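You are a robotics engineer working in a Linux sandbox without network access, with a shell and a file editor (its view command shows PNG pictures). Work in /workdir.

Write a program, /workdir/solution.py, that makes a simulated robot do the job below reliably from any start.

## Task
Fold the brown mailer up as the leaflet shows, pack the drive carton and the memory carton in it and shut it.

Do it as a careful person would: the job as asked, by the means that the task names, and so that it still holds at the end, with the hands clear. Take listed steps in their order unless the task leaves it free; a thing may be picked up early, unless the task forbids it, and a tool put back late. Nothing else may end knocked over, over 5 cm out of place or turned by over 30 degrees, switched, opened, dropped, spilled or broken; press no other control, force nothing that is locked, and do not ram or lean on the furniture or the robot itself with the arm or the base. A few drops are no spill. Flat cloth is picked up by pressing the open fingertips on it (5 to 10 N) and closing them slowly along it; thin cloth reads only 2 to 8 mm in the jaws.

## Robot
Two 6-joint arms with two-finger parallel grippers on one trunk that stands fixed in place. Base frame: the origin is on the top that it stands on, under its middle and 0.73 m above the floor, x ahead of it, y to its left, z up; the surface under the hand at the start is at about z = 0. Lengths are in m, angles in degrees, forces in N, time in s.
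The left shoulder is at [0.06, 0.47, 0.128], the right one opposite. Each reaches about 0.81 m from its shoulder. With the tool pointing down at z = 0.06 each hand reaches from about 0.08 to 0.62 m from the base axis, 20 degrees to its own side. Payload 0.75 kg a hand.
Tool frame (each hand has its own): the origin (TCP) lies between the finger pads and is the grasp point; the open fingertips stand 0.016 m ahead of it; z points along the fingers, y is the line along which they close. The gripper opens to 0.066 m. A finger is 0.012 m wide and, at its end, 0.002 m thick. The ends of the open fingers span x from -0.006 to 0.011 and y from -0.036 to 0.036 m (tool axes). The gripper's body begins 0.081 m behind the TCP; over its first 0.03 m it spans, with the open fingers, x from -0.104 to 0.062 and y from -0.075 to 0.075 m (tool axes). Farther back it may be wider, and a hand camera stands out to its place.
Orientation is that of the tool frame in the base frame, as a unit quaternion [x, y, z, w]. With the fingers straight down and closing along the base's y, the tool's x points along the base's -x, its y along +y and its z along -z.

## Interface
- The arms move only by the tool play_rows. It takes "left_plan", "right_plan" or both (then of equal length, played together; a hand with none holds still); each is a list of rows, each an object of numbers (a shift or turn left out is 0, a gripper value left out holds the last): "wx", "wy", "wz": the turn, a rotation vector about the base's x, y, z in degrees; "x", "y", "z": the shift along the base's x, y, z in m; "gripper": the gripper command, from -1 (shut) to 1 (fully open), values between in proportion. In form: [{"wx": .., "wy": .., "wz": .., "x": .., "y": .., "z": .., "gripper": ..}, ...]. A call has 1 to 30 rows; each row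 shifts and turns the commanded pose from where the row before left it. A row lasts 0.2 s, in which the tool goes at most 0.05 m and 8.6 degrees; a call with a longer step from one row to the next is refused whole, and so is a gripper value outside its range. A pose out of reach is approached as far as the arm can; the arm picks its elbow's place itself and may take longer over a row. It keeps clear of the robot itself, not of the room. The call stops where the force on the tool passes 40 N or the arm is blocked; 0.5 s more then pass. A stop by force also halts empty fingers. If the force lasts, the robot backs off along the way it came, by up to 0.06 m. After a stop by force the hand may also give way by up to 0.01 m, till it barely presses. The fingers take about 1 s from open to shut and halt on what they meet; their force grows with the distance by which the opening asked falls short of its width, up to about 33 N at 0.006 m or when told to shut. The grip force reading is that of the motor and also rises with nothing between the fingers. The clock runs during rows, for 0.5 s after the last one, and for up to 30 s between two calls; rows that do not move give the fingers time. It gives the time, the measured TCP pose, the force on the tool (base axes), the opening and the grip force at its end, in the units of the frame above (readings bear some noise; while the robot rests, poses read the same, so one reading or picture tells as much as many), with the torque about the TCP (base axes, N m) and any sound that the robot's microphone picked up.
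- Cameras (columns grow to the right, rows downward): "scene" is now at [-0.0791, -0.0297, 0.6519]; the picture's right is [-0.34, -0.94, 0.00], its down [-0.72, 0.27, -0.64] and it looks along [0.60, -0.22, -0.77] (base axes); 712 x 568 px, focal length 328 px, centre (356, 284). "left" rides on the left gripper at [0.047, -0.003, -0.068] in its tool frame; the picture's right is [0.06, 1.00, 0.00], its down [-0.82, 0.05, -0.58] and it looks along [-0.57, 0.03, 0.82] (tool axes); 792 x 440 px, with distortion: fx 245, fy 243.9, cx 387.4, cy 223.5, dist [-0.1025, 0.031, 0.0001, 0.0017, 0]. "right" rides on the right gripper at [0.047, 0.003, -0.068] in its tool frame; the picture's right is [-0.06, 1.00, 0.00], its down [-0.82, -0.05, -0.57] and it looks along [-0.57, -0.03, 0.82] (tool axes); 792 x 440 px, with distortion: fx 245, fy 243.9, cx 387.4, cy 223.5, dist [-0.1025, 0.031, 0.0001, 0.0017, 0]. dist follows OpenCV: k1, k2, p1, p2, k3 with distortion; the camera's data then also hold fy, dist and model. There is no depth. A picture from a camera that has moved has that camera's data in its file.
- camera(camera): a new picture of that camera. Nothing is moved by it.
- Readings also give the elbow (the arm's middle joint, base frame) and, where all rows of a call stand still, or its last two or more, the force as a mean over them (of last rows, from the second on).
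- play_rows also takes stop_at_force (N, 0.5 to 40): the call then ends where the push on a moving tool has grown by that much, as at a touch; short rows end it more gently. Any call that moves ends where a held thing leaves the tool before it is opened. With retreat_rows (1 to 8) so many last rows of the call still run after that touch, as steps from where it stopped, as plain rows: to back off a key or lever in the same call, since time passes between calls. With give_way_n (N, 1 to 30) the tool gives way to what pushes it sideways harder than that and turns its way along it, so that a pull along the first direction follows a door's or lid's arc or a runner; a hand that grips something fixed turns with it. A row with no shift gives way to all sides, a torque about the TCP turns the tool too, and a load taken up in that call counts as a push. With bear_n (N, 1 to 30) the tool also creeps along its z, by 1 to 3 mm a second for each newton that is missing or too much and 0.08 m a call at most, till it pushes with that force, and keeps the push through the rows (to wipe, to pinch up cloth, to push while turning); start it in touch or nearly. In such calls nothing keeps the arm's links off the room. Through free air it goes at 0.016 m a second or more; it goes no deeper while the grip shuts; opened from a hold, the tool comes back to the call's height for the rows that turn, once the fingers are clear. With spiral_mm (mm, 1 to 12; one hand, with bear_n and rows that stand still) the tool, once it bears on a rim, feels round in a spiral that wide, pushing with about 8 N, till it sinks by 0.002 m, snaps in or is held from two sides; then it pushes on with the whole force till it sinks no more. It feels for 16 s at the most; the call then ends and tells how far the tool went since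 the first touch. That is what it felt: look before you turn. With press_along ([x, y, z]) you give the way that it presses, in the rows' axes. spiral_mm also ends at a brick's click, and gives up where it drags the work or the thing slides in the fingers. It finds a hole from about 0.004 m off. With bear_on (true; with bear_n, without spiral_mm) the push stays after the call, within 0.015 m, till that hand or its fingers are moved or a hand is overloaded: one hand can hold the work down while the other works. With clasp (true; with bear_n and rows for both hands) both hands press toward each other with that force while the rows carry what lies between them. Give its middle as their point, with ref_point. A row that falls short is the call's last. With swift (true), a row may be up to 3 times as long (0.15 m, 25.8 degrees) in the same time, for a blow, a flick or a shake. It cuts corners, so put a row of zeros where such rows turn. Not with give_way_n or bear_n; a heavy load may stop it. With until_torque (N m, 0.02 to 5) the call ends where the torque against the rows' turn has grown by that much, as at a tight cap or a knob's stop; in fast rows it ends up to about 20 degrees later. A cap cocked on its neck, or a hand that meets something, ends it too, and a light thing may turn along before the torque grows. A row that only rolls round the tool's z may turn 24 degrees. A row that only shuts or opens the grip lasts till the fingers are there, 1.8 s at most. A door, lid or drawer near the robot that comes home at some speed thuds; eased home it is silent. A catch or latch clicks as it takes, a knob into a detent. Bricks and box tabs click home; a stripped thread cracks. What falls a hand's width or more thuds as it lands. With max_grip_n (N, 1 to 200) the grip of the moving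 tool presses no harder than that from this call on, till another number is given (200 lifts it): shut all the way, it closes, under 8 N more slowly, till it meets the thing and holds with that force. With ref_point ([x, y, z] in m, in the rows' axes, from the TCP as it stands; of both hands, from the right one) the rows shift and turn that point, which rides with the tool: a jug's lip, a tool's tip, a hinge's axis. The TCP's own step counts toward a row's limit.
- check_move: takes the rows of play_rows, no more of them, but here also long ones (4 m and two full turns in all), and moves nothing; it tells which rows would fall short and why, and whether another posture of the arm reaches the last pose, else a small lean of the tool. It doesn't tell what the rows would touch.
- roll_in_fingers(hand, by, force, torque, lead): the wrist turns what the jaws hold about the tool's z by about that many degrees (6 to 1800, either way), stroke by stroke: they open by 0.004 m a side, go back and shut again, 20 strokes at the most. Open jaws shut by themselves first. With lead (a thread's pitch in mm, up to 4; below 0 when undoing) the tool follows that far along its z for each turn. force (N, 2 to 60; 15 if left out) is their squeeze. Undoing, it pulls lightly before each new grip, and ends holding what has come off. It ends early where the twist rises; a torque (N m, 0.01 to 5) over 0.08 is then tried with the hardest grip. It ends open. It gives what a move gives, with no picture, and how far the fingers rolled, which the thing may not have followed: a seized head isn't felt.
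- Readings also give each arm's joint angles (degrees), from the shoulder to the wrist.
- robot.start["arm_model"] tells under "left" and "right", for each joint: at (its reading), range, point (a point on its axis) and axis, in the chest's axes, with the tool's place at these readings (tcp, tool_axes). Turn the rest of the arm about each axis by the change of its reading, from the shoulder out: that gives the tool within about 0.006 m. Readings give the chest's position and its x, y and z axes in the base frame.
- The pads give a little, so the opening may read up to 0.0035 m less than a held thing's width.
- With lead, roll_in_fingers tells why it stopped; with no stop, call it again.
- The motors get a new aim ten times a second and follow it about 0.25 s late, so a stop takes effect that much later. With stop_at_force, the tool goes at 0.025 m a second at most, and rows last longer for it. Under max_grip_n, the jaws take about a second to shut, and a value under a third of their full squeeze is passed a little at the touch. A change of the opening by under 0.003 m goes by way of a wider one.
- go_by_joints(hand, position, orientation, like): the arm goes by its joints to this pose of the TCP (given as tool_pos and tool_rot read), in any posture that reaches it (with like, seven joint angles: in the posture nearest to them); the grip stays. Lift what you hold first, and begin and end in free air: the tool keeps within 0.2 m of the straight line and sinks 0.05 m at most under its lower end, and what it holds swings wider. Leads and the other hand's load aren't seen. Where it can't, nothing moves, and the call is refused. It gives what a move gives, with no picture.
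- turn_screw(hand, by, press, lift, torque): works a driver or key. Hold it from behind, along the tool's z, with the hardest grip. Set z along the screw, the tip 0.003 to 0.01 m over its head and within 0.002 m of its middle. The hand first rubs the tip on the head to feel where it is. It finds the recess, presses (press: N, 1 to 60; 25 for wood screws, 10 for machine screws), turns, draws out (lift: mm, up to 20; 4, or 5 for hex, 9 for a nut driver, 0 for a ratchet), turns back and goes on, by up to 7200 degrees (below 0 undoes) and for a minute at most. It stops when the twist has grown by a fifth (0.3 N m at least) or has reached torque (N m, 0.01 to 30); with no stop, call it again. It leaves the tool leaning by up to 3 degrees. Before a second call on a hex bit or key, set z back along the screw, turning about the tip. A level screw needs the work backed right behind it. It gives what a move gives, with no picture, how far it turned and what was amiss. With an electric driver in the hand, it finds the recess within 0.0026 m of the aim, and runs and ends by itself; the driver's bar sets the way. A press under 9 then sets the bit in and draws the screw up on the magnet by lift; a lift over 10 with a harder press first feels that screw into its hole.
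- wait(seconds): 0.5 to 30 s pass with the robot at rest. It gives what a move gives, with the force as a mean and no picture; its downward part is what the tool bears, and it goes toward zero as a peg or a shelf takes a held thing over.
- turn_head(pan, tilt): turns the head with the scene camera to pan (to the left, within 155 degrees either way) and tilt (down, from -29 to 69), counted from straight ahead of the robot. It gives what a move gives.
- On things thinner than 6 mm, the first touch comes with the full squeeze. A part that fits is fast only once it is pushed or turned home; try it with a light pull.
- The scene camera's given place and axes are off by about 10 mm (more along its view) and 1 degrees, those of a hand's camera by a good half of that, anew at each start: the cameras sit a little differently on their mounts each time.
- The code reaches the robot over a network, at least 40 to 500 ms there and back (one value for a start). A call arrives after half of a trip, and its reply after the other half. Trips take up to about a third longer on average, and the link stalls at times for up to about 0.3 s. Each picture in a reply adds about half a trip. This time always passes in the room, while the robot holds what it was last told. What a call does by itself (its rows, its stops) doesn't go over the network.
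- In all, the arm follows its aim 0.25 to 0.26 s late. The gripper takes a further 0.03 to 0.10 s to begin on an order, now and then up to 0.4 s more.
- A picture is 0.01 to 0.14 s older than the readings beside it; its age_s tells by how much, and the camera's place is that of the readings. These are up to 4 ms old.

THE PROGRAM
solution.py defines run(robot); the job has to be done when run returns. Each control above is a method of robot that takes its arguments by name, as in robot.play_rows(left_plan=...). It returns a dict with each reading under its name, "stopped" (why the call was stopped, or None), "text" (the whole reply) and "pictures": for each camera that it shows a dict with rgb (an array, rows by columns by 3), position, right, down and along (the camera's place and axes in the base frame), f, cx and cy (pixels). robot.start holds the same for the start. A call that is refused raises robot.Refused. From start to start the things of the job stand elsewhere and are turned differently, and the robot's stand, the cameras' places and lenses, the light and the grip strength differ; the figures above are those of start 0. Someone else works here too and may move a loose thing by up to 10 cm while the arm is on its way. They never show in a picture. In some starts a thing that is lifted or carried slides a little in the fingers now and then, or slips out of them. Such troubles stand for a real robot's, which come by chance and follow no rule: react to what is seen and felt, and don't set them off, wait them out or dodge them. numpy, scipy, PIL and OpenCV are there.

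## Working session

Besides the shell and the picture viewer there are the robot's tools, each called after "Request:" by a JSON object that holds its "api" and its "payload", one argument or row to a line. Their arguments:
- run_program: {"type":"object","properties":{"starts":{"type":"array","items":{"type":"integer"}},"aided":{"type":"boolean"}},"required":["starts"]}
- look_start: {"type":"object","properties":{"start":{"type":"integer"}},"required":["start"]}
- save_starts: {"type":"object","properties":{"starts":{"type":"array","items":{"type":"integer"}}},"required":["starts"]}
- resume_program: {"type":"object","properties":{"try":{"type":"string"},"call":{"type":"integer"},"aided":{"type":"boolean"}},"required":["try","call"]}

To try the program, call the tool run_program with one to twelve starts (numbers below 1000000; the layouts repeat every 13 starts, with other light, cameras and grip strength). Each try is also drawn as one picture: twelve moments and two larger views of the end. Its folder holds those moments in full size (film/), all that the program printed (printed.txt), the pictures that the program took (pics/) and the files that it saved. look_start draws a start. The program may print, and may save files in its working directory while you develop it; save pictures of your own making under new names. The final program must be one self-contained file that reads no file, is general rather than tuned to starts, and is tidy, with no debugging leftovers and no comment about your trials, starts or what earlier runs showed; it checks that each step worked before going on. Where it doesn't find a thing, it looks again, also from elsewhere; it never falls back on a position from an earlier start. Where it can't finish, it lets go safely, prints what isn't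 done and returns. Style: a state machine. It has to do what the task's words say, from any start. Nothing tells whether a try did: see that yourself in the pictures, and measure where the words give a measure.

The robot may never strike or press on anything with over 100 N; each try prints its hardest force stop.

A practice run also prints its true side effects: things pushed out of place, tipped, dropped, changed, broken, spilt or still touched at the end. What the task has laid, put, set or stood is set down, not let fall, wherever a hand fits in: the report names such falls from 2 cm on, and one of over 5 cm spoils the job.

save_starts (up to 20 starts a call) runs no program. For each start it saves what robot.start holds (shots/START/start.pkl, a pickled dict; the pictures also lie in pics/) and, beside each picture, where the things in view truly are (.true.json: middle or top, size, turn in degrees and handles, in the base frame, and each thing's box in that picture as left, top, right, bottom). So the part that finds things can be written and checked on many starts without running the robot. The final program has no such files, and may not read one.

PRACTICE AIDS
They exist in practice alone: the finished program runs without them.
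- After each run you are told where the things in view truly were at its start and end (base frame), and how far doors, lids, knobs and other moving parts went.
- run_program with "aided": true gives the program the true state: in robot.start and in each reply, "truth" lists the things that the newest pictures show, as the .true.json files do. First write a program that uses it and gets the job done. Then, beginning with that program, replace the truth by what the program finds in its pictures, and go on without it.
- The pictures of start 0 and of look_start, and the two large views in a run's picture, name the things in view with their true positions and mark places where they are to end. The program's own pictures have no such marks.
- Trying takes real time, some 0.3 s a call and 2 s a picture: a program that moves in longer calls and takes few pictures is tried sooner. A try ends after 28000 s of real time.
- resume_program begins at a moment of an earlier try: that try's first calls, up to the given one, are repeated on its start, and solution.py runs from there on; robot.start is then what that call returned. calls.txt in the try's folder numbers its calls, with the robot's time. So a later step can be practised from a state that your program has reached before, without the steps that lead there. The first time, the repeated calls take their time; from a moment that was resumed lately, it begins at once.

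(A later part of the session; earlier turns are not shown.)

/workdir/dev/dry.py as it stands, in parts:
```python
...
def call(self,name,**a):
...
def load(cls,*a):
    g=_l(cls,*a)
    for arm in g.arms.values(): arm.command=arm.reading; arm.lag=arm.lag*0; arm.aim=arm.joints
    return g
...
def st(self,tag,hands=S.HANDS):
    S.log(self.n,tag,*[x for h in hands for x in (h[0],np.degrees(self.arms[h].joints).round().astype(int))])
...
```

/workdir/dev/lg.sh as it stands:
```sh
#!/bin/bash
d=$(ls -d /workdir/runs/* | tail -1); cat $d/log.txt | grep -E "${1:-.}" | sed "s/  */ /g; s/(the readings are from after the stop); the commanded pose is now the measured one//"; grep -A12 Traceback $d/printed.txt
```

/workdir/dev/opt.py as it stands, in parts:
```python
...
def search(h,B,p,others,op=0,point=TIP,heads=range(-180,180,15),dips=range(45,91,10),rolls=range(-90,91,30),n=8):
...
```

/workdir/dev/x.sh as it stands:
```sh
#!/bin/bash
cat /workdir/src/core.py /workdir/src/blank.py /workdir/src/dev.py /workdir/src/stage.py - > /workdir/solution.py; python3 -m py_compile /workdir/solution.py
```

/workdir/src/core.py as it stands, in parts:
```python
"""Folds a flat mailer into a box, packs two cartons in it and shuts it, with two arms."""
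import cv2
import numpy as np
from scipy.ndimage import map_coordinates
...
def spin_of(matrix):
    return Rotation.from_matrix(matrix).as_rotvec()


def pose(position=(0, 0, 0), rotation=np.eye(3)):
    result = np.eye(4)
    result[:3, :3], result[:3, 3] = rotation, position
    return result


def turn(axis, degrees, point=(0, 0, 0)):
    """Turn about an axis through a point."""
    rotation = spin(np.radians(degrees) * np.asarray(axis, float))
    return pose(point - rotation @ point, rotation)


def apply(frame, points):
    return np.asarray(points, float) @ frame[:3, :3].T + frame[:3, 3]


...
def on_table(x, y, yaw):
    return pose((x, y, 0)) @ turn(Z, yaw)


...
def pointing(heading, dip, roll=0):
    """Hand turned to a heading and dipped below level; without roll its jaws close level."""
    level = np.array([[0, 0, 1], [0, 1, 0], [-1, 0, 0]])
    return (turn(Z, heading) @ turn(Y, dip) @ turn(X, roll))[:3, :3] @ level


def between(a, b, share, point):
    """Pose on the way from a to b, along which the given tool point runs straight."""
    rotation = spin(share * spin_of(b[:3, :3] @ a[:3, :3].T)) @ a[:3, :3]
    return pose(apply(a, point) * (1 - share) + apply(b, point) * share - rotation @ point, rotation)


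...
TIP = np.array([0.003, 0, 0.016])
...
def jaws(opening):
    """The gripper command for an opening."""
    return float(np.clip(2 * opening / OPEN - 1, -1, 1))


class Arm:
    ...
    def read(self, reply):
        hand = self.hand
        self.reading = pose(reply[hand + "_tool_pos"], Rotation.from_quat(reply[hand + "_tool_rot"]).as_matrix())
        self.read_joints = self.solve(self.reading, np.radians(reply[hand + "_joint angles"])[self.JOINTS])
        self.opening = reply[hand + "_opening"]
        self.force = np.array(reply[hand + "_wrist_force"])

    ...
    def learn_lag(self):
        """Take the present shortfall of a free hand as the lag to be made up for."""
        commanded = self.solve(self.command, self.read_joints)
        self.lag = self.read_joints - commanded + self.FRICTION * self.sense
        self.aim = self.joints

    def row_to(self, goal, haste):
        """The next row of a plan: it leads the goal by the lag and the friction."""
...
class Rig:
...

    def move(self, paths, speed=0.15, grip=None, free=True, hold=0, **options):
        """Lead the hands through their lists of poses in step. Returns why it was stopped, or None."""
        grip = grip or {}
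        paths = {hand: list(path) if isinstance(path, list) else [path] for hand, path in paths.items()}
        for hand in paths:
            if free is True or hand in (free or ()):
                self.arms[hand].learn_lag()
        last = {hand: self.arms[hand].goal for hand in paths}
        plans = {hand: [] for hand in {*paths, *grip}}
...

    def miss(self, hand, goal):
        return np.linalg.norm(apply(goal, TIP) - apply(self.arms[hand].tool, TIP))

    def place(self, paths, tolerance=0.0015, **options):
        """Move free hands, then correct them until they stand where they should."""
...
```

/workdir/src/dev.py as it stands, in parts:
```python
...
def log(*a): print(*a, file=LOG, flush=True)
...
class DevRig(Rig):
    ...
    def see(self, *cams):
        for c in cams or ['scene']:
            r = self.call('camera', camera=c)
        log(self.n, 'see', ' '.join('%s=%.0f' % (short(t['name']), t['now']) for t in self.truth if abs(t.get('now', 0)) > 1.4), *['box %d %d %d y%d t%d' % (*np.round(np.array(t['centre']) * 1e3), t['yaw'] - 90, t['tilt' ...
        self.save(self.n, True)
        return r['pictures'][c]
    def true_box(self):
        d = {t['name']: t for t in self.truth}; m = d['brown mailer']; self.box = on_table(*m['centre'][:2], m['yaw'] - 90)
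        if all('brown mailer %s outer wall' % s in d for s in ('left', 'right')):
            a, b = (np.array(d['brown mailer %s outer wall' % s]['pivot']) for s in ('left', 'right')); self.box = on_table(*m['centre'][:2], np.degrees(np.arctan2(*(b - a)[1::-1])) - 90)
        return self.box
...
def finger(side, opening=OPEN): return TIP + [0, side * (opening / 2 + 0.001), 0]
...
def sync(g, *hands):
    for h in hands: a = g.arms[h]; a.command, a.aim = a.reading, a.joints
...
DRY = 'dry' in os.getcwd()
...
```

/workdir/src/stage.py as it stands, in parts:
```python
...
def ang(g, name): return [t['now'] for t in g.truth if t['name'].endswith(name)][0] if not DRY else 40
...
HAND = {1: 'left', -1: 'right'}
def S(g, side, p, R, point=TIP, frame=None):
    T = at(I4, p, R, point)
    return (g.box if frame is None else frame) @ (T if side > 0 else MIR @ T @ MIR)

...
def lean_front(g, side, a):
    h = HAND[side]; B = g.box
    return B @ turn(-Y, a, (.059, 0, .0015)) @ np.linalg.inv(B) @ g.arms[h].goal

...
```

```bash
cd /workdir; cat >> src/stage.py <<'E'

def A(g, side, p, head, dip, roll, op=66): return S(g, side, p, pointing(-head, dip, roll), finger(1, op / 1e3))
def stroke(g, side, table, tag, speed=.06, other=None, see=True, **k):
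    h = HAND[side]; paths = {h: [A(g, side, *r) for r in table]}
    if other is not None: paths[HAND[-side]] = other
    r = g.move(paths, speed=speed, grip={h: [(r[4] if len(r) > 4 else 66) / 1e3 for r in table]}, free=False, **k)
    a = g.arms[h]; log(g.n, tag, 'A', apply(np.linalg.inv(g.box) @ a.tool, finger(side, a.opening)) * 1e3, 'B', apply(np.linalg.inv(g.box) @ a.tool, finger(-side, a.opening)) * 1e3, 'F', (a.force @ g.box[:3, :3]).round(), *([np.degrees(a.joints).round()] if DRY else []))
    if see: g.see()
    return r

def raise2(g, side):
    h, o = HAND[side], HAND[-side]; B = g.box; upright = g.arms[o].goal; held = lean_front(g, -side, -20)
    tilt = B @ turn(side * X, 6, (0, -side * .098, 0)) @ np.linalg.inv(B)
    g.move({o: pose((0, 0, .004)) @ tilt @ upright, h: A(g, side, (30, 255, 50), 100, 52, 0)}, speed=.1, free=[h], grip={h: .066}); g.place({h: A(g, side, (30, 250, 12), 100, 52, 0)}, tolerance=.003); g.see()
    stroke(g, side, [((30, 220, 12), 100, 52, 0)], 'in', see=False)
    stroke(g, side, [((30, 205, 27), 100, 50, 0)], 'under', other=held)
    stroke(g, side, [((30, 183, 32), 100, 48, 0), ((30, 153, 44), 100, 45, 0)], 'up')
    stroke(g, side, [((10, 126, 56), 105, 42, 0), ((-42, 112, 52), 105, 35, 0)], 'up')
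    stroke(g, side, [((-42, 96, 50), 75, 35, 0)], 'behind', other=upright)
    stroke(g, side, [((10, 90, 50), 75, 35, 0)], 'nudge')
    stroke(g, side, [((8, 90, 50), 105, 35, 0), ((25, 90, 55), 115, 30, 0)], 'clear')

def roll2(g, side):
    stroke(g, side, [((20, 90, 55), 110, 30, -45), ((15, 90, 55), 105, 35, -90)], 'r1')
    stroke(g, side, [((5, 90, 50), 95, 65, -90, 58)], 'r2')
    stroke(g, side, [((0, 90, 45), 90, 90, -90, 50)], 'r3')
    stroke(g, side, [((0, 92, 25), 90, 90, -90, 32)], 'r4', speed=.04)
    stroke(g, side, [((0, 94, 18), 90, 90, -90, 16)], 'r5', speed=.02, hold=2)
    stroke(g, side, [((0, 94, 16), 90, 90, -90, 0)], 'r6', speed=.02, hold=5)
E
dev/x.sh <<'E'
def run(robot):
    g=DevRig.load(robot,42,117); B=g.true_box(); held=np.linalg.inv(B)@g.arms['left'].goal; G=on_table(.29,.075,12)
    g.move({'right':S(g,-1,(20,260,110),pointing(-100,60,-45))})
    g.move({'left':G@held},speed=.06,free=False); g.box=G; g.see(); g.true_box()
    raise2(g,-1)
    if not DRY and (ang(g,'left outer wall')<70 or ang(g,'back wall')<76): return
    roll2(g,-1)
E
python3 dev/dry.py v
```

```text
122 in A [  30. -220.   12.] B [ -37.  -231.8   12. ] F [ -9. -11.  -5.] [  32.   21.  112.   50.   52. -114.]
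123 under A [  30. -205.   27.] B [ -37.  -216.8   27. ] F [ -9. -11.  -5.] [  33.   20.  111.   52.   53. -112.]
124 up A [  30. -153.   44.] B [ -37.  -164.8   44. ] F [ -9. -11.  -5.] [  38.   22.  106.   57.   54. -110.]
125 up A [ -42. -112.   52.] B [-107.7 -129.6   52. ] F [ -9. -11.  -5.] [  44.   19.  116.   74.   55. -125.]
126 behind A [-42. -96.  50.] B [-107.7  -78.4   50. ] F [ -9. -11.  -5.] [  58.   13.  127.  115.   26. -135.]
127 nudge A [ 10. -90.  50.] B [-55.7 -72.4  50. ] F [ -9. -11.  -5.] [  53.   18.  118.  102.   28. -125.]
128 clear A [ 25. -90.  55.] B [ -36.6 -118.7   55. ] F [ -9. -11.  -5.] [  39.   35.   91.   66.   71. -121.]
129 r1 A [ 15. -90.  55.] B [  4.9 -52.3 110.7] F [ -9. -11.  -5.] [ 44.  31.  89.  64.  61. -18.]
130 r2 A [  5. -90.  50.] B [  0.3 -35.8  75.4] F [ -9. -11.  -5.] [55. 30. 80. 23. 57. 28.]
131 WARN gap 4
131 r3 A [ -0. -90.  45.] B [ -0. -38.  45.] F [ -9. -11.  -5.] [63. 42. 57.  0. 81. 51.]
132 WARN gap 3
132 r4 A [ -0. -92.  25.] B [ -0. -58.  25.] F [ -9. -11.  -5.] [62. 41. 63.  0. 76. 50.]
133 WARN gap 13
133 r5 A [ -0. -94.  18.] B [ -0. -76.  18.] F [ -9. -11.  -5.] [62. 40. 67.  0. 73. 49.]
134 r6 A [ -0. -94.  16.] B [ -0. -92.  16.] F [ -9. -11.  -5.] [61. 39. 69.  0. 72. 49.]
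```

```bash
cd /workdir; sed -i 's/((0, 90, 45), 90, 90, -90, 50)/((0, 90, 36), 90, 78, -90, 50)/; s/((0, 92, 25), 90, 90, -90, 32)/((0, 92, 21), 90, 83, -90, 32)/' src/stage.py solution.py; python3 dev/dry.py
```

```text
132 WARN gap 19
```

Request:
{"api": "resume_program", "payload": {
  "try": "runs/042_start8",
  "call": 117,
  "aided": true
}}

```text
start 8: the program ran to its end; ended at 229 s after 32 calls; force stops 1, the hardest at 40 N; side effects: mailer front is still touched; mailer left dust is still touched; mailer left side is still touched; mailer left inner is still touched; picture: runs/043_start8/film.png
truly, at the start (base frame, m): brown mailer middle [0.331, 0.002, 0.002], turned 82.0 degrees; drive carton middle [0.315, -0.391, 0.013], turned 81.0 degrees; brown mailer inside top [0.327, 0.003, 0.003], turned 82.0 degrees; memory carton middle [0.216, -0.375, 0.013], turned 81.0 degrees; order tray middle [0.266, -0.383, 0.006], turned 81.0 degrees; brown mailer right inner wall middle [0.357, 0.2, 0.002], turned to 0.0 degrees (shut 90.0, open 0.0); brown mailer left inner wall middle [0.304, -0.195, 0.002], turned to 0.0 degrees (shut 90.0, open 0.0); brown mailer left wall top middle [0.309, -0.161, 0.002], turned to 0.0 degrees (shut 90.0, open 0.0); brown mailer right wall top middle [0.353, 0.166, 0.002], turned to 0.0 degrees (shut 90.0, open 0.0); brown mailer left outer wall middle [0.313, -0.127, 0.002], turned to -0.0 degrees (shut 90.0, open 0.0); brown mailer right outer wall middle [0.348, 0.131, 0.002], turned to -0.0 degrees (shut 90.0, open 0.0); brown mailer left front ear middle [0.403, -0.13, 0.002], turned to -0.0 degrees (shut 90.0, open 0.0); brown mailer right front ear middle [0.435, 0.11, 0.002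], turned to -0.0 degrees (shut 90.0, open 0.0); brown mailer right back ear middle [0.259, 0.134, 0.002], turned to 0.0 degrees (shut 90.0, open 0.0); brown mailer left back ear middle [0.226, -0.106, 0.002], turned to 0.0 degrees (shut 90.0, open 0.0)
truly, at the end (base frame, m): brown mailer middle [0.293, 0.089, 0.002], turned 102.0 degrees; drive carton middle [0.315, -0.391, 0.013], turned 81.0 degrees; brown mailer inside top [0.289, 0.088, 0.004], turned 102.0 degrees; memory carton middle [0.216, -0.375, 0.013], turned 81.0 degrees; brown mailer left inner wall middle [0.312, -0.001, 0.037], turned to 121.0 degrees (shut 90.0, open 0.0); brown mailer left outer wall middle [0.314, -0.007, 0.033], turned to 90.4 degrees (shut 90.0, open 0.0); brown mailer left wall top middle [0.313, -0.004, 0.066], turned to 58.5 degrees (shut 90.0, open 0.0); brown mailer left back ear middle [0.277, -0.012, 0.035], turned to 90.0 degrees (shut 90.0, open 0.0); brown mailer front wall middle [0.351, 0.101, 0.033], turned to 89.6 degrees (shut 90.0, open 0.0); brown mailer right front ear middle [0.309, 0.208, 0.033], turned to 45.6 degrees (shut 90.0, open 0.0); brown mailer left lid wing middle [0.241, -0.035, 0.121], turned to -1.1 degrees (shut 90.0, open 0.0); brown mailer right outer wall middle [0.266, 0.216, 0.003], turned to 0.5 degrees (shut 90.0, open 0.0); brown mailer back wall middle [0.231, 0.076, 0.033], turned to 81.7 degrees (shut 90.0, open 0.0); brown mailer right wall top middle [0.259, 0.25, 0.003], turned to 1.0 degrees (shut 90.0, open 0.0); brown mailer lid middle [0.219, 0.073, 0.121], turned to -0.2 degrees (shut 90.0, open 0.0); brown mailer right back ear middle [0.206, 0.194, 0.033], turned to 0.1 degrees (shut 90.0, open 0.0)
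truly, parts that move: brown mailer right inner wall turns from 90 (shut) to 0 (open) degrees: 0 at the start, 0 to 0 on the way, 0 at the end; brown mailer left inner wall turns from 90 (shut) to 0 (open) degrees: 0 at the start, 0 to 132.8 on the way, 121 at the end; brown mailer left wall top turns from 90 (shut) to 0 (open) degrees: 0 at the start, 0 to 58.5 on the way, 58.5 at the end; brown mailer right wall top turns from 90 (shut) to 0 (open) degrees: 0 at the start, 0 to 1.1 on the way, 1 at the end; brown mailer left outer wall turns from 90 (shut) to 0 (open) degrees: -0 at the start, -0 to 90.4 on the way, 90.4 at the end; brown mailer right outer wall turns from 90 (shut) to 0 (open) degrees: -0 at the start, -0 to 2.2 on the way, 0.5 at the end; brown mailer left front ear turns from 90 (shut) to 0 (open) degrees: -0 at the start, -0 to 89.9 on the way, 89.9 at the end; brown mailer right front ear turns from 90 (shut) to 0 (open) degrees: -0 at the start, -0 to 45.7 on the way, 45.6 at the end
```

```bash
cd /workdir; dev/lg.sh; python3 dev/m.py - 4 1.2 s-12~:220,180,520,380
```

```text
120 see F=89 l.fe=46 B=75 r.fe=76 r.be=72 box 287 72 2 y10 t0
124 see F=88 l.fe=46 l.S=2 B=75 r.fe=76 r.be=72 box 289 74 8 y12 t3
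125 in A [ 33.3 -227.3 12.1] B [ -34. -237.1 12.4] F [-13. -15. 5.]
126 under A [ 35.1 -216.7 25.4] B [ -30.9 -226.4 25.7] F [ -8. -19. -3.]
127 see F=71 r.in=15 l.fe=46 r.top=13 r.be=72 B=76 r.fe=76 box 294 81 2 y12 t0
128 !! stopped in row 4 (right hand): the force on the tool passed its limit at 40 N  []
128 up A [ 42.4 -200.4 38.2] B [ -24.5 -209.7 37.5] F [ 7. 4. -0.]
129 see r.in=38 F=70 l.fe=46 r.top=7 r.S=3 r.be=72 r.fe=76 B=75 box 298 82 2 y14 t0
130 up A [ -33.5 -116.9 57. ] B [ -99.6 -131.9 55.4] F [16. 3. -2.]
131 see F=69 r.in=24 r.be=77 l.fe=46 r.S=58 r.fe=76 B=72 box 288 91 2 y4 t0
132 behind A [ -40.9 -100. 57.9] B [-106. -81.4 56.2] F [6. 4. 0.]
133 see F=88 r.be=81 l.fe=46 r.in=24 r.S=68 r.fe=87 B=72 box 288 94 2 y6 t0
134 nudge A [ 11.3 -94.2 51.6] B [-53.8 -75.2 50. ] F [-14. -15. 4.]
135 see r.be=89 r.S=78 F=89 r.in=24 r.fe=88 l.fe=46 B=92 box 291 93 2 y8 t0
136 clear A [ 25.6 -88.9 55.3] B [ -36.6 -116.5 54.6] F [-16. -9. 2.]
137 see F=90 r.S=88 r.be=89 r.in=24 r.fe=89 l.fe=46 B=82 box 294 90 2 y12 t0
138 r1 A [ 15.5 -88.6 53.9] B [ 4.8 -48.9 108.2] F [-5. -6. -4.]
139 see r.in=38 r.top=7 F=90 r.S=90 r.fe=90 r.be=90 l.fe=46 B=81 box 294 90 2 y12 t0
140 r2 A [ 7.9 -85.9 56.7] B [ 2.9 -31.8 81. ] F [-14. -15. -0.]
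141 see r.in=68 r.top=14 F=90 r.S=90 r.be=90 r.fe=90 l.fe=46 B=81 box 294 90 2 y12 t0
142 r3 A [ 1.5 -85.7 42.1] B [ 1. -34.7 52.2] F [-14. -18. -1.]
143 see r.in=104 r.top=11 r.S=90 r.be=90 F=90 r.fe=90 l.fe=46 B=81 box 294 90 2 y12 t0
144 !! stopped in row 3 (right hand): the held thing left the tool; the commanded pose is now the measured one []
144 r4 A [ 1.2 -85.2 30.8] B [ 0.8 -51.5 35.2] F [4. 6. 1.]
145 see r.in=133 r.S=90 r.top=11 r.be=90 F=89 r.fe=90 l.fe=46 B=81 box 294 90 2 y12 t0
146 !! stopped in row 8 (right hand): the held thing left the tool; the commanded pose is now the measured one []
146 r5 A [ 1.7 -83.9 31.1] B [ 1.4 -65.9 31.8] F [-1. 1. -1.]
147 see r.in=122 r.S=90 r.top=46 r.be=90 F=89 r.fe=90 l.fe=46 B=82 box 295 91 2 y12 t0
148 r6 A [ -0.1 -85.2 29.3] B [ -0.3 -75. 29.8] F [15. 25. 10.]
149 see r.in=121 r.S=90 r.top=58 r.be=90 F=90 r.fe=90 l.fe=46 B=82 box 293 89 2 y12 t0
(1440, 720)
```

View /workdir/pics/a.png

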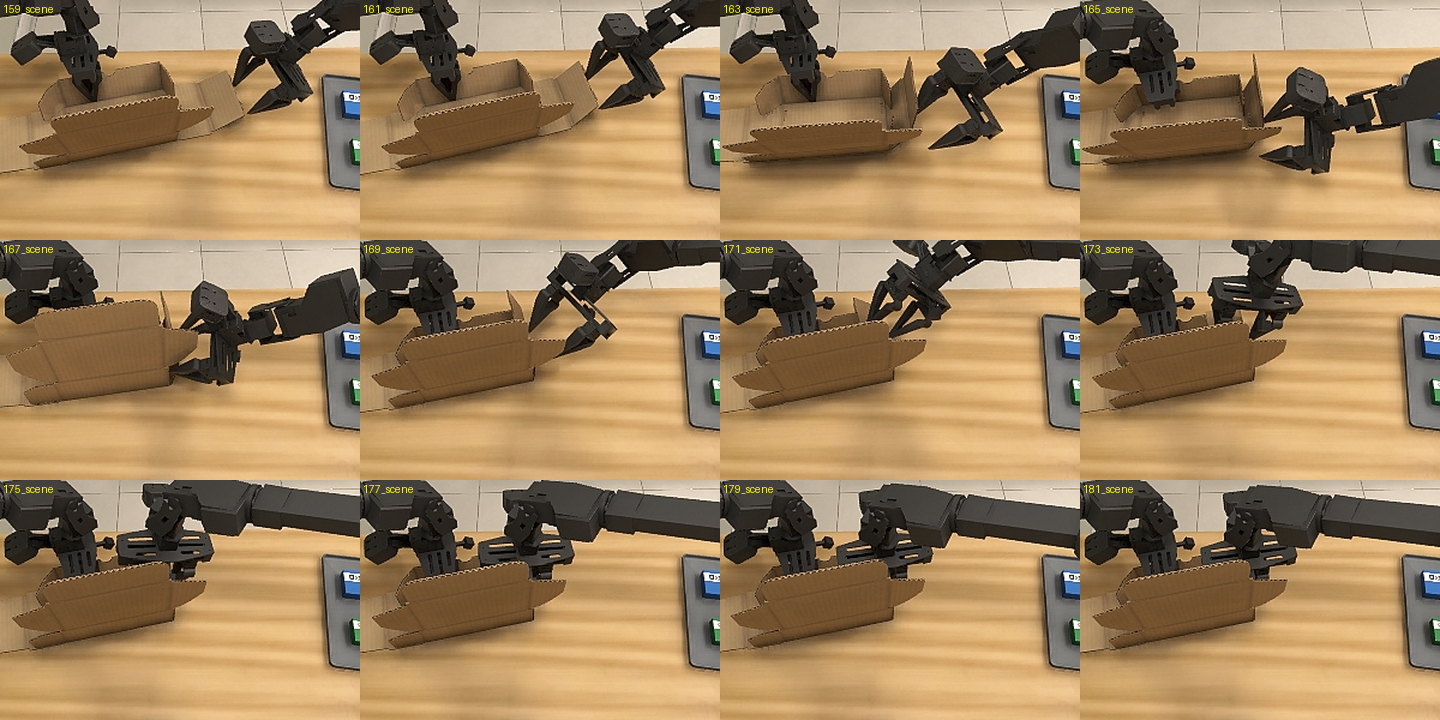

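```bash
cd /workdir; dev/x.sh <<'E'
def run(robot):
    g=DevRig.load(robot,43,149); B=g.true_box(); side=-1; a=g.arms['right']
    def down(z,tag,op=0):
        g.move({'right':pose((0,0,z/1e3))@a.goal},speed=.02,free=False,grip={'right':op/1e3},hold=3); g.st(tag); g.see()
    sync(g,'right'); down(-12,'d1'); down(-12,'d2')
    for i in range(2):
        down(0,'open',16); down(25,'up',16); down(0,'shut'); down(-25,'drag')
    down(0,'open',30)
    g.call('wait',seconds=3); g.see('right','scene')
E
python3 dev/dry.py
```

```text
ok
```

Request:
{"api": "resume_program", "payload": {
  "try": "runs/043_start8",
  "call": 149,
  "aided": true
}}

```text
start 8: the program ran to its end; ended at 259 s after 25 calls; force stops 1, the hardest at 40 N; side effects: mailer is still touched; mailer front is still touched; mailer left dust is still touched; mailer left inner is still touched; picture: runs/044_start8/film.png
truly, at the start (base frame, m): brown mailer middle [0.331, 0.002, 0.002], turned 82.0 degrees; drive carton middle [0.315, -0.391, 0.013], turned 81.0 degrees; brown mailer inside top [0.327, 0.003, 0.003], turned 82.0 degrees; memory carton middle [0.216, -0.375, 0.013], turned 81.0 degrees; order tray middle [0.266, -0.383, 0.006], turned 81.0 degrees; brown mailer right inner wall middle [0.357, 0.2, 0.002], turned to 0.0 degrees (shut 90.0, open 0.0); brown mailer left inner wall middle [0.304, -0.195, 0.002], turned to 0.0 degrees (shut 90.0, open 0.0); brown mailer left wall top middle [0.309, -0.161, 0.002], turned to 0.0 degrees (shut 90.0, open 0.0); brown mailer right wall top middle [0.353, 0.166, 0.002], turned to 0.0 degrees (shut 90.0, open 0.0); brown mailer left outer wall middle [0.313, -0.127, 0.002], turned to -0.0 degrees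 (shut 90.0, open 0.0); brown mailer right outer wall middle [0.348, 0.131, 0.002], turned to -0.0 degrees (shut 90.0, open 0.0); brown mailer left front ear middle [0.403, -0.13, 0.002], turned to -0.0 degrees (shut 90.0, open 0.0); brown mailer right front ear middle [0.435, 0.11, 0.002], turned to -0.0 degrees (shut 90.0, open 0.0); brown mailer right back ear middle [0.259, 0.134, 0.002], turned to 0.0 degrees (shut 90.0, open 0.0); brown mailer left back ear middle [0.226, -0.106, 0.002], turned to 0.0 degrees (shut 90.0, open 0.0)
truly, at the end (base frame, m): brown mailer middle [0.295, 0.09, 0.002], turned 102.0 degrees; drive carton middle [0.315, -0.391, 0.013], turned 81.0 degrees; brown mailer inside top [0.291, 0.09, 0.004], turned 102.0 degrees; memory carton middle [0.216, -0.375, 0.013], turned 81.0 degrees; brown mailer left outer wall middle [0.315, -0.006, 0.034], turned to 90.0 degrees (shut 90.0, open 0.0); brown mailer left inner wall middle [0.313, 0.005, 0.039], turned to 117.7 degrees (shut 90.0, open 0.0); brown mailer left back ear middle [0.278, -0.01, 0.036], turned to 89.6 degrees (shut 90.0, open 0.0); brown mailer front wall middle [0.353, 0.103, 0.034], turned to 89.2 degrees (shut 90.0, open 0.0); brown mailer left wall top middle [0.314, -0.003, 0.067], turned to 52.7 degrees (shut 90.0, open 0.0); brown mailer right front ear middle [0.311, 0.21, 0.033], turned to 45.6 degrees (shut 90.0, open 0.0); brown mailer right outer wall middle [0.269, 0.218, 0.002], turned to 0.3 degrees (shut 90.0, open 0.0); brown mailer back wall middle [0.233, 0.077, 0.033], turned to 81.4 degrees (shut 90.0, open 0.0); brown mailer left lid wing middle [0.235, -0.035, 0.12], turned to -4.4 degrees (shut 90.0, open 0.0); brown mailer right wall top middle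 [0.261, 0.252, 0.003], turned to 1.0 degrees (shut 90.0, open 0.0); brown mailer right back ear middle [0.208, 0.196, 0.031], turned to 0.1 degrees (shut 90.0, open 0.0); brown mailer lid middle [0.214, 0.073, 0.119], turned to -5.0 degrees (shut 90.0, open 0.0)
truly, parts that move: brown mailer right inner wall turns from 90 (shut) to 0 (open) degrees: 0 at the start, 0 to 0 on the way, 0 at the end; brown mailer left inner wall turns from 90 (shut) to 0 (open) degrees: 0 at the start, 0 to 132.8 on the way, 117.7 at the end; brown mailer left wall top turns from 90 (shut) to 0 (open) degrees: 0 at the start, 0 to 60.3 on the way, 52.7 at the end; brown mailer right wall top turns from 90 (shut) to 0 (open) degrees: 0 at the start, 0 to 1.1 on the way, 1 at the end; brown mailer left outer wall turns from 90 (shut) to 0 (open) degrees: -0 at the start, -0 to 90.4 on the way, 90 at the end; brown mailer right outer wall turns from 90 (shut) to 0 (open) degrees: -0 at the start, -0 to 2.2 on the way, 0.3 at the end; brown mailer left front ear turns from 90 (shut) to 0 (open) degrees: -0 at the start, -0 to 90.1 on the way, 89.6 at the end; brown mailer right front ear turns from 90 (shut) to 0 (open) degrees: -0 at the start, -0 to 45.6 on the way, 45.6 at the end
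```

```bash
cd /workdir; dev/lg.sh; python3 dev/m.py - 1 1.2 r-1
```

```text
150 d1 L [57.6 41.5 3.9] e [ 9.4 14.5 6.9] F [ 0 -4 0] o2.0 R [-12.3 -95.2 29.1] e [ 0.1 0.3 11.5] F [ 6 7 24] o8.3
151 see r.in=120 r.S=90 r.top=59 r.be=90 F=90 r.fe=90 l.fe=46 B=82 box 293 89 2 y12 t0
152 d2 L [59.3 42.4 4. ] e [11. 15.3 7. ] F [ 0 -2 0] o2.0 R [-11.3 -93.7 28.8] e [ 1.2 1.7 23.3] F [ 5 4 37] o8.4
153 see r.in=119 r.S=90 r.top=60 r.be=90 F=90 r.fe=90 l.fe=46 B=82 Lid=-2 box 295 91 2 y12 t0
154 open L [59.3 42.4 4.1] e [11. 15.3 7.1] F [ 0 -3 1] o2.0 R [-13.7 -95.4 4.1] e [-1.2 0.1 -1.5] F [6 7 8] o15.8
155 see r.S=90 r.in=121 r.be=90 F=90 r.fe=90 r.top=57 l.fe=46 B=82 r.lid wing=-5 box 295 91 2 y12 t0
156 up L [58.5 41.9 4.5] e [10.2 14.8 7.5] F [-3 2 0] o2.0 R [-14.6 -94.9 19.6] e [ -2.2 0.5 -11. ] F [ 0 -2 -10] o15.9
157 see r.S=90 r.in=120 r.be=90 r.top=55 F=90 r.fe=90 l.fe=46 B=82 r.lid wing=-2 Lid=-2 box 294 90 2 y12 t0
158 shut L [59. 41.8 4.8] e [10.7 14.8 7.8] F [-1 1 0] o2.0 R [-15.1 -94.7 20.3] e [ -2.6 0.7 -10.2] F [ 7 9 -1] o8.4
159 see r.S=90 r.in=122 r.be=90 r.top=58 F=90 r.fe=90 l.fe=46 B=82 r.lid wing=-2 Lid=-2 box 295 90 3 y12 t1
160 drag L [59.7 42.3 4.6] e [11.5 15.3 7.6] F [0 1 1] o2.0 R [-14.1 -94.1 18.4] e [-1.6 1.4 12.8] F [ 4 3 28] o8.5
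161 see r.S=90 r.in=120 r.be=90 r.top=60 F=90 r.fe=90 l.fe=46 B=82 r.lid wing=-3 Lid=-5 box 295 91 3 y12 t1
162 open L [59.8 42.3 4.7] e [11.6 15.3 7.7] F [0 2 1] o2.0 R [-14.4 -95. 3. ] e [-2. 0.4 -2.5] F [-3 -4 7] o16.9
163 see r.S=90 r.in=121 r.be=90 F=89 r.fe=90 r.top=56 l.fe=46 B=82 r.lid wing=-5 box 295 91 2 y12 t1
164 up L [59.1 41.7 5. ] e [10.8 14.7 8. ] F [-1 0 2] o2.0 R [-14.8 -95.5 19. ] e [ -2.3 -0.1 -11.6] F [ 0 1 -10] o16.8
165 see r.S=90 r.in=121 r.be=90 r.top=54 F=89 r.fe=90 l.fe=46 B=82 r.lid wing=-2 Lid=-2 box 295 90 2 y12 t1
166 shut L [58. 40.6 5.3] e [ 9.7 13.6 8.3] F [-1 -1 1] o2.0 R [-15.9 -95.9 20.3] e [ -3.4 -0.5 -10.2] F [-6 -5 -5] o8.4
167 see r.S=90 r.in=122 r.be=90 r.top=58 F=89 r.fe=90 l.fe=46 B=82 r.lid wing=-2 Lid=-2 box 294 89 3 y12 t1
168 drag L [59.8 42. 5.2] e [11.5 15. 8.2] F [ 0 -1 1] o2.0 R [-13.7 -94.7 17.9] e [-1.2 0.8 12.3] F [ 4 5 26] o8.4
169 see r.S=90 r.in=120 r.be=90 r.top=60 F=89 r.fe=90 l.fe=46 B=82 r.lid wing=-3 Lid=-5 box 295 90 3 y12 t1
170 open L [59.9 42.1 5.2] e [11.6 15. 8.2] F [-1 0 2] o2.0 R [-13.5 -95.5 2.6] e [-1. -0. -3.] F [ 6 6 10] o30.3
171 see r.S=90 r.in=118 r.be=90 F=89 r.fe=90 r.top=53 l.fe=46 B=82 r.lid wing=-4 box 296 90 2 y12 t1
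174 see r.S=90 r.in=118 r.be=90 F=89 r.top=53 l.fe=46 B=81 r.lid wing=-4 Lid=-5 box 295 90 2 y12 t1
(950, 528)
```

View /workdir/pics/a.png

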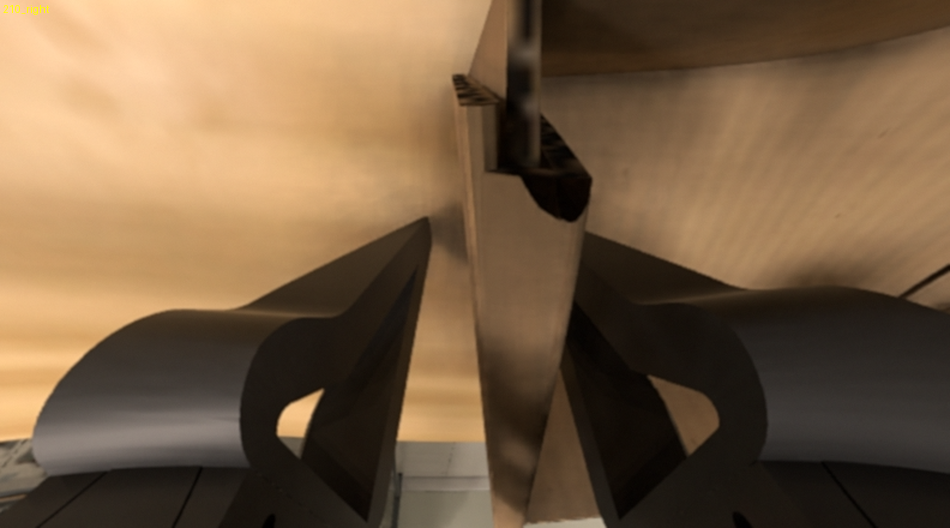

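```bash
cd /workdir; python3 - <<'E'
s=open('/workdir/src/core.py').read()
i=s.index('    def move(self'); j=s.index('    def miss(self')
s=s[:i]+'''    def plan(self, paths, speed, grip, hold):
        """Rows that lead the hands through their poses in step, and the pose that each row is bound for."""
        last = {hand: self.arms[hand].goal for hand in paths}
        plans, bound = {hand: [] for hand in {*paths, *grip}}, []
        opening = {hand: self.arms[hand].opening for hand in grip}
        for index in range(max(map(len, paths.values()), default=0)):
            goals = {hand: path[min(index, len(path) - 1)] for hand, path in paths.items()}
            shift = max(np.linalg.norm(apply(goals[hand], TIP) - apply(last[hand], TIP)) for hand in paths)
            twist = max(np.linalg.norm(spin_of(goals[hand][:3, :3] @ last[hand][:3, :3].T)) for hand in paths)
            count = int(max(shift / (0.2 * speed), np.degrees(twist) / min(6.5, 2 + 40 * speed))) + 1
            for step in range(1, count + 1):
                bound.append(index)
                for hand in paths:
                    goal = between(last[hand], goals[hand], step / count, TIP)
                    plans[hand].append(self.arms[hand].row_to(goal, haste=40 * speed))
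                    if isinstance(grip.get(hand), list):
                        opening[hand] += (grip[hand][index] - opening[hand]) / (count + 1 - step)
                        plans[hand][-1]["gripper"] = jaws(opening[hand])
            last = goals
        bound += [bound[-1] if bound else 0] * max(hold, not bound)
        for hand, plan in plans.items():
            plan += [{"x": 0.0} for _ in range(len(bound) - len(plan))]
            if hand in grip and not isinstance(grip[hand], list):
                plan[0]["gripper"] = jaws(grip[hand])
        return plans, bound

    def move(self, paths, speed=0.15, grip=None, free=True, hold=0, again=2, **options):
        """Lead the hands through their lists of poses, going on after a stop so many times.

        Returns why it was stopped for good, or None."""
        grip = grip or {}
        paths = {hand: list(path) if isinstance(path, list) else [path] for hand, path in paths.items()}
        for hand in paths:
            if free is True or hand in (free or ()):
                self.arms[hand].learn_lag()
        plans, bound = self.plan(paths, speed, grip, hold)
        for first in range(0, len(bound), 30):
            rows = {hand + "_plan": plan[first:first + 30] for hand, plan in plans.items()}
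            reply = self.call("play_rows", **rows, **options)
            stopped = reply["stopped"] or ("out of reach" if "out of reach" in reply["text"] else None)
            if not stopped:
                continue
            for hand in plans:
                arm = self.arms[hand]
                arm.command, arm.aim = arm.reading, arm.joints
            row = re.search(r"row (\\d+)", stopped)
            if not again or not row:
                return stopped
            index = bound[min(first + int(row[1]), len(bound)) - 1]
            paths = {hand: path[min(index, len(path) - 1):] for hand, path in paths.items()}
            grip = {hand: value[index:] if isinstance(value, list) else value for hand, value in grip.items()}
            return self.move(paths, 0.7 * speed, grip, False, hold, again - 1, **options)
        return None

'''+s[j:]
s=s.replace('import cv2\n','import re\n\nimport cv2\n')
open('/workdir/src/core.py','w').write(s)
s=open('/workdir/src/stage.py').read()
s=s.replace("    if see: g.see()\n    return r","    if see: g.see(); g.true_box()\n    return r")
i=s.index("    stroke(g, side, [((-42, 96, 50)")
s=s[:i]+'''    stroke(g, side, [((-42, 92, 50), 80, 35, 0)], 'behind', other=upright)
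    stroke(g, side, [((-38, 86, 50), 75, 35, 0)], 'press')
    stroke(g, side, [((12, 86, 50), 75, 35, 0)], 'nudge')
    stroke(g, side, [((8, 86, 50), 105, 35, 0), ((25, 86, 55), 115, 30, 0)], 'clear')

def roll2(g, side):
    stroke(g, side, [((22, 86, 55), 110, 30, -45), ((20, 86, 55), 105, 35, -90)], 'r1')
    stroke(g, side, [((18, 86, 50), 95, 65, -90, 58)], 'r2')
    stroke(g, side, [((18, 88, 36), 90, 78, -90, 50)], 'r3')
    stroke(g, side, [((18, 90, 21), 90, 83, -90, 32)], 'r4', speed=.04)
    stroke(g, side, [((18, 92, 18), 90, 90, -90, 16)], 'r5', speed=.02, hold=2)
    stroke(g, side, [((18, 94, 16), 90, 90, -90, 0)], 'r6', speed=.02, hold=5)
'''
open('/workdir/src/stage.py','w').write(s)
E
dev/x.sh <<'E'
def run(robot):
    g=DevRig.load(robot,43,131); B=g.true_box(); side=-1
    upright=lean_front(g,1,20)
    stroke(g, side, [((-42, 92, 50), 80, 35, 0)], 'behind', other=upright)
    stroke(g, side, [((-38, 86, 50), 75, 35, 0)], 'press')
    stroke(g, side, [((12, 86, 50), 75, 35, 0)], 'nudge')
    stroke(g, side, [((8, 86, 50), 105, 35, 0), ((25, 86, 55), 115, 30, 0)], 'clear')
    roll2(g,-1)
E
python3 dev/dry.py
```

```text
139 WARN gap 16
140 WARN gap 13
141 WARN gap 14
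```

Request:
{"api": "resume_program", "payload": {
  "try": "runs/043_start8",
  "call": 131,
  "aided": true
}}

```text
start 8: the program ran to its end; ended at 242 s after 26 calls; force stops 6, the hardest at 40 N; side effects: mailer front is still touched; mailer left side is still touched; mailer left inner is still touched; picture: runs/045_start8/film.png
truly, at the start (base frame, m): brown mailer middle [0.331, 0.002, 0.002], turned 82.0 degrees; drive carton middle [0.315, -0.391, 0.013], turned 81.0 degrees; brown mailer inside top [0.327, 0.003, 0.003], turned 82.0 degrees; memory carton middle [0.216, -0.375, 0.013], turned 81.0 degrees; order tray middle [0.266, -0.383, 0.006], turned 81.0 degrees; brown mailer right inner wall middle [0.357, 0.2, 0.002], turned to 0.0 degrees (shut 90.0, open 0.0); brown mailer left inner wall middle [0.304, -0.195, 0.002], turned to 0.0 degrees (shut 90.0, open 0.0); brown mailer left wall top middle [0.309, -0.161, 0.002], turned to 0.0 degrees (shut 90.0, open 0.0); brown mailer right wall top middle [0.353, 0.166, 0.002], turned to 0.0 degrees (shut 90.0, open 0.0); brown mailer left outer wall middle [0.313, -0.127, 0.002], turned to -0.0 degrees (shut 90.0, open 0.0); brown mailer right outer wall middle [0.348, 0.131, 0.002], turned to -0.0 degrees (shut 90.0, open 0.0); brown mailer left front ear middle [0.403, -0.13, 0.002], turned to -0.0 degrees (shut 90.0, open 0.0); brown mailer right front ear middle [0.435, 0.11, 0.002], turned to -0.0 degrees (shut 90.0, open 0.0); brown mailer right back ear middle [0.259, 0.134, 0.002], turned to 0.0 degrees (shut 90.0, open 0.0); brown mailer left back ear middle [0.226, -0.106, 0.002], turned to 0.0 degrees (shut 90.0, open 0.0)
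truly, at the end (base frame, m): brown mailer middle [0.346, 0.138, 0.002], turned 110.0 degrees; drive carton middle [0.315, -0.391, 0.013], turned 81.0 degrees; brown mailer inside top [0.342, 0.136, 0.004], turned 110.0 degrees; memory carton middle [0.216, -0.375, 0.013], turned 81.0 degrees; brown mailer left wall top middle [0.378, 0.047, 0.068], turned to 31.4 degrees (shut 90.0, open 0.0); brown mailer left inner wall middle [0.374, 0.06, 0.043], turned to 125.6 degrees (shut 90.0, open 0.0); brown mailer left outer wall middle [0.379, 0.045, 0.034], turned to 90.3 degrees (shut 90.0, open 0.0); brown mailer front wall middle [0.4, 0.158, 0.034], turned to 91.5 degrees (shut 90.0, open 0.0); brown mailer left back ear middle [0.341, 0.035, 0.036], turned to 89.9 degrees (shut 90.0, open 0.0); brown mailer right front ear middle [0.344, 0.258, 0.033], turned to 45.6 degrees (shut 90.0, open 0.0); brown mailer left lid wing middle [0.306, 0.006, 0.12], turned to 1.1 degrees (shut 90.0, open 0.0); brown mailer right outer wall middle [0.301, 0.26, 0.003], turned to 0.8 degrees (shut 90.0, open 0.0); brown mailer back wall middle [0.284, 0.115, 0.033], turned to 79.2 degrees (shut 90.0, open 0.0); brown mailer lid middle [0.267, 0.109, 0.119], turned to -0.2 degrees (shut 90.0, open 0.0); brown mailer right wall top middle [0.289, 0.293, 0.003], turned to 0.8 degrees (shut 90.0, open 0.0); brown mailer right back ear middle [0.243, 0.229, 0.031], turned to 0.1 degrees (shut 90.0, open 0.0)
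truly, parts that move: brown mailer right inner wall turns from 90 (shut) to 0 (open) degrees: 0 at the start, 0 to 0 on the way, 0 at the end; brown mailer left inner wall turns from 90 (shut) to 0 (open) degrees: 0 at the start, 0 to 126.1 on the way, 125.6 at the end; brown mailer left wall top turns from 90 (shut) to 0 (open) degrees: 0 at the start, 0 to 31.4 on the way, 31.4 at the end; brown mailer right wall top turns from 90 (shut) to 0 (open) degrees: 0 at the start, 0 to 1.1 on the way, 0.8 at the end; brown mailer left outer wall turns from 90 (shut) to 0 (open) degrees: -0 at the start, -0 to 91.7 on the way, 90.3 at the end; brown mailer right outer wall turns from 90 (shut) to 0 (open) degrees: -0 at the start, -0 to 2.2 on the way, 0.8 at the end; brown mailer left front ear turns from 90 (shut) to 0 (open) degrees: -0 at the start, -0 to 129.7 on the way, 89.9 at the end; brown mailer right front ear turns from 90 (shut) to 0 (open) degrees: -0 at the start, -0 to 45.6 on the way, 45.6 at the end
```

```bash
cd /workdir; dev/lg.sh
```

```text
132 behind A [-35.7 -98.9 56.5] B [-102.3 -84.8 54.9] F [ -5. -22. 7.]
133 see F=86 r.be=92 l.fe=46 r.S=91 r.in=24 B=72 r.fe=103 box 291 95 2 y7 t0
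134 press A [-35.6 -94. 51.1] B [-100.4 -74.4 50.4] F [-13. -30. 10.]
135 see r.be=94 F=87 l.fe=46 r.S=92 r.in=24 B=72 r.fe=130 box 295 101 2 y7 t0
136 nudge A [ 14.1 -98.3 44. ] B [-50.4 -78.3 43.6] F [-18. -28. 7.]
137 see r.be=94 F=88 r.S=91 r.in=24 l.fe=46 r.lid wing=6 r.fe=109 B=80 box 308 106 2 y12 t0
138 !! stopped in row 4 (right hand): the force on the tool passed its limit at 40 N  []
139 clear A [ 22.7 -94. 48.9] B [ -37. -121. 50.7] F [-26. -27. 2.]
140 see r.be=91 F=90 r.S=90 r.in=23 r.fe=93 l.fe=46 B=80 box 325 118 6 y16 t3
141 !! stopped in row 3 (right hand): the force on the tool passed its limit at 40 N  []
142 !! stopped in row 13 (right hand): the force on the tool passed its limit at 40 N  []
143 r1 A [ 28.3 -91.6 57.3] B [ 17.5 -52.3 111.8] F [-24. -20. -0.]
144 see r.in=38 r.top=7 F=92 r.S=90 r.fe=90 r.be=90 l.fe=46 B=78 box 340 132 3 y18 t1
145 !! stopped in row 8 (right hand): the force on the tool passed its limit at 40 N  []
146 !! stopped in row 2 (right hand): the force on the tool passed its limit at 40 N  []
147 r2 A [ 28.7 -93.5 60.3] B [ 24.6 -38.5 86.2] F [ 2. -7. 6.]
148 see r.in=66 r.top=10 F=92 r.S=90 r.fe=90 l.fe=46 r.be=90 B=78 box 347 143 2 y19 t0
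149 r3 A [ 3.9 -101.7 57.7] B [ 3.3 -50.8 70.2] F [10. 4. 8.]
150 see r.in=90 r.top=12 F=92 r.S=90 r.fe=90 r.be=90 l.fe=46 B=78 box 344 142 2 y18 t0
151 !! stopped in row 5 (right hand): the held thing left the tool; the commanded pose is now the measured one []
152 r4 A [ -0.4 -103. 32.7] B [ -0.6 -68.9 37.7] F [15. 11. -6.]
153 see r.in=126 r.top=15 r.S=90 r.fe=90 r.be=90 F=92 l.fe=46 B=78 box 345 142 2 y19 t0
154 r5 A [ -7.8 -104.7 50.7] B [ -8. -85.2 51.8] F [ 4. 4. -2.]
155 see r.top=20 r.in=126 r.S=90 F=91 r.be=90 r.fe=90 l.fe=46 B=78 box 343 138 2 y19 t1
156 r6 A [ 0.5 -102.4 51.3] B [ 0.1 -86.6 52.3] F [-5. -0. 1.]
157 see r.top=31 r.in=126 r.S=90 F=92 r.be=90 r.fe=90 l.fe=46 B=79 box 346 138 2 y20 t1
```

```bash
cd /workdir
python3 - <<'E'
s=open('/workdir/src/stage.py').read()
s=s.replace("    if see: g.see(); g.true_box()\n","    if see: g.see()\n")
i=s.index("def roll2")
s=s[:i]+'''def roll2(g, side, x=16):
    stroke(g, side, [((25, 95, 50), 110, 30, -45, 50), ((20, 95, 50), 105, 35, -90, 42)], 'r1')
    stroke(g, side, [((x, 95, 48), 98, 52, -90, 34)], 'r2')
    stroke(g, side, [((x, 95, 52), 90, 72, -90, 30)], 'r3')
    stroke(g, side, [((x, 97, 52), 90, 85, -90, 30)], 'r4')
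    stroke(g, side, [((x, 97, 32), 90, 90, -90, 30)], 'r5', speed=.03)
    stroke(g, side, [((x, 97, 14), 90, 92, -90, 24)], 'r6', speed=.03)
    stroke(g, side, [((x, 100, 10), 90, 94, -90, 13)], 'r7', speed=.01, hold=3)
    stroke(g, side, [((x, 100, 10), 90, 94, -90, 0)], 'r8', speed=.02, hold=5)
'''
open('/workdir/src/stage.py','w').write(s)
E
dev/x.sh <<'E'
def run(robot):
    g=DevRig.load(robot,43,137); B=g.true_box(); side=-1
    roll2(g,-1)
E
python3 dev/dry.py v
```

```text
138 r1 A [ 20. -95.  50.] B [ 13.5 -70.6  86. ] F [-16.  -9.   2.] [ 42.  30.  93.  66.  59. -21.]
139 r2 A [ 16. -95.  48.] B [ 12.1 -66.9  70.2] F [-16.  -9.   2.] [49. 27. 91. 44. 50.  5.]
140 r3 A [ 16. -95.  52.] B [ 16.  -64.6  61.9] F [-16.  -9.   2.] [56. 30. 79. 15. 59. 40.]
141 r4 A [ 16. -97.  52.] B [ 16.  -65.1  54.8] F [-16.  -9.   2.] [60. 36. 66.  3. 74. 49.]
142 r5 A [ 16. -97.  32.] B [ 16. -65.  32.] F [-16.  -9.   2.] [61. 41. 62.  0. 77. 51.]
143 WARN gap 18
143 r6 A [ 16. -97.  14.] B [ 16.  -71.   13.1] F [-16.  -9.   2.] [61. 43. 63. -1. 76. 51.]
144 WARN gap 18
144 r7 A [  16. -100.   10.] B [ 16. -85.   9.] F [-16.  -9.   2.] [61. 43. 63. -3. 77. 52.]
145 r8 A [  16. -100.   10.] B [ 16.  -98.    9.9] F [-16.  -9.   2.] [61. 42. 65. -3. 76. 51.]
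```

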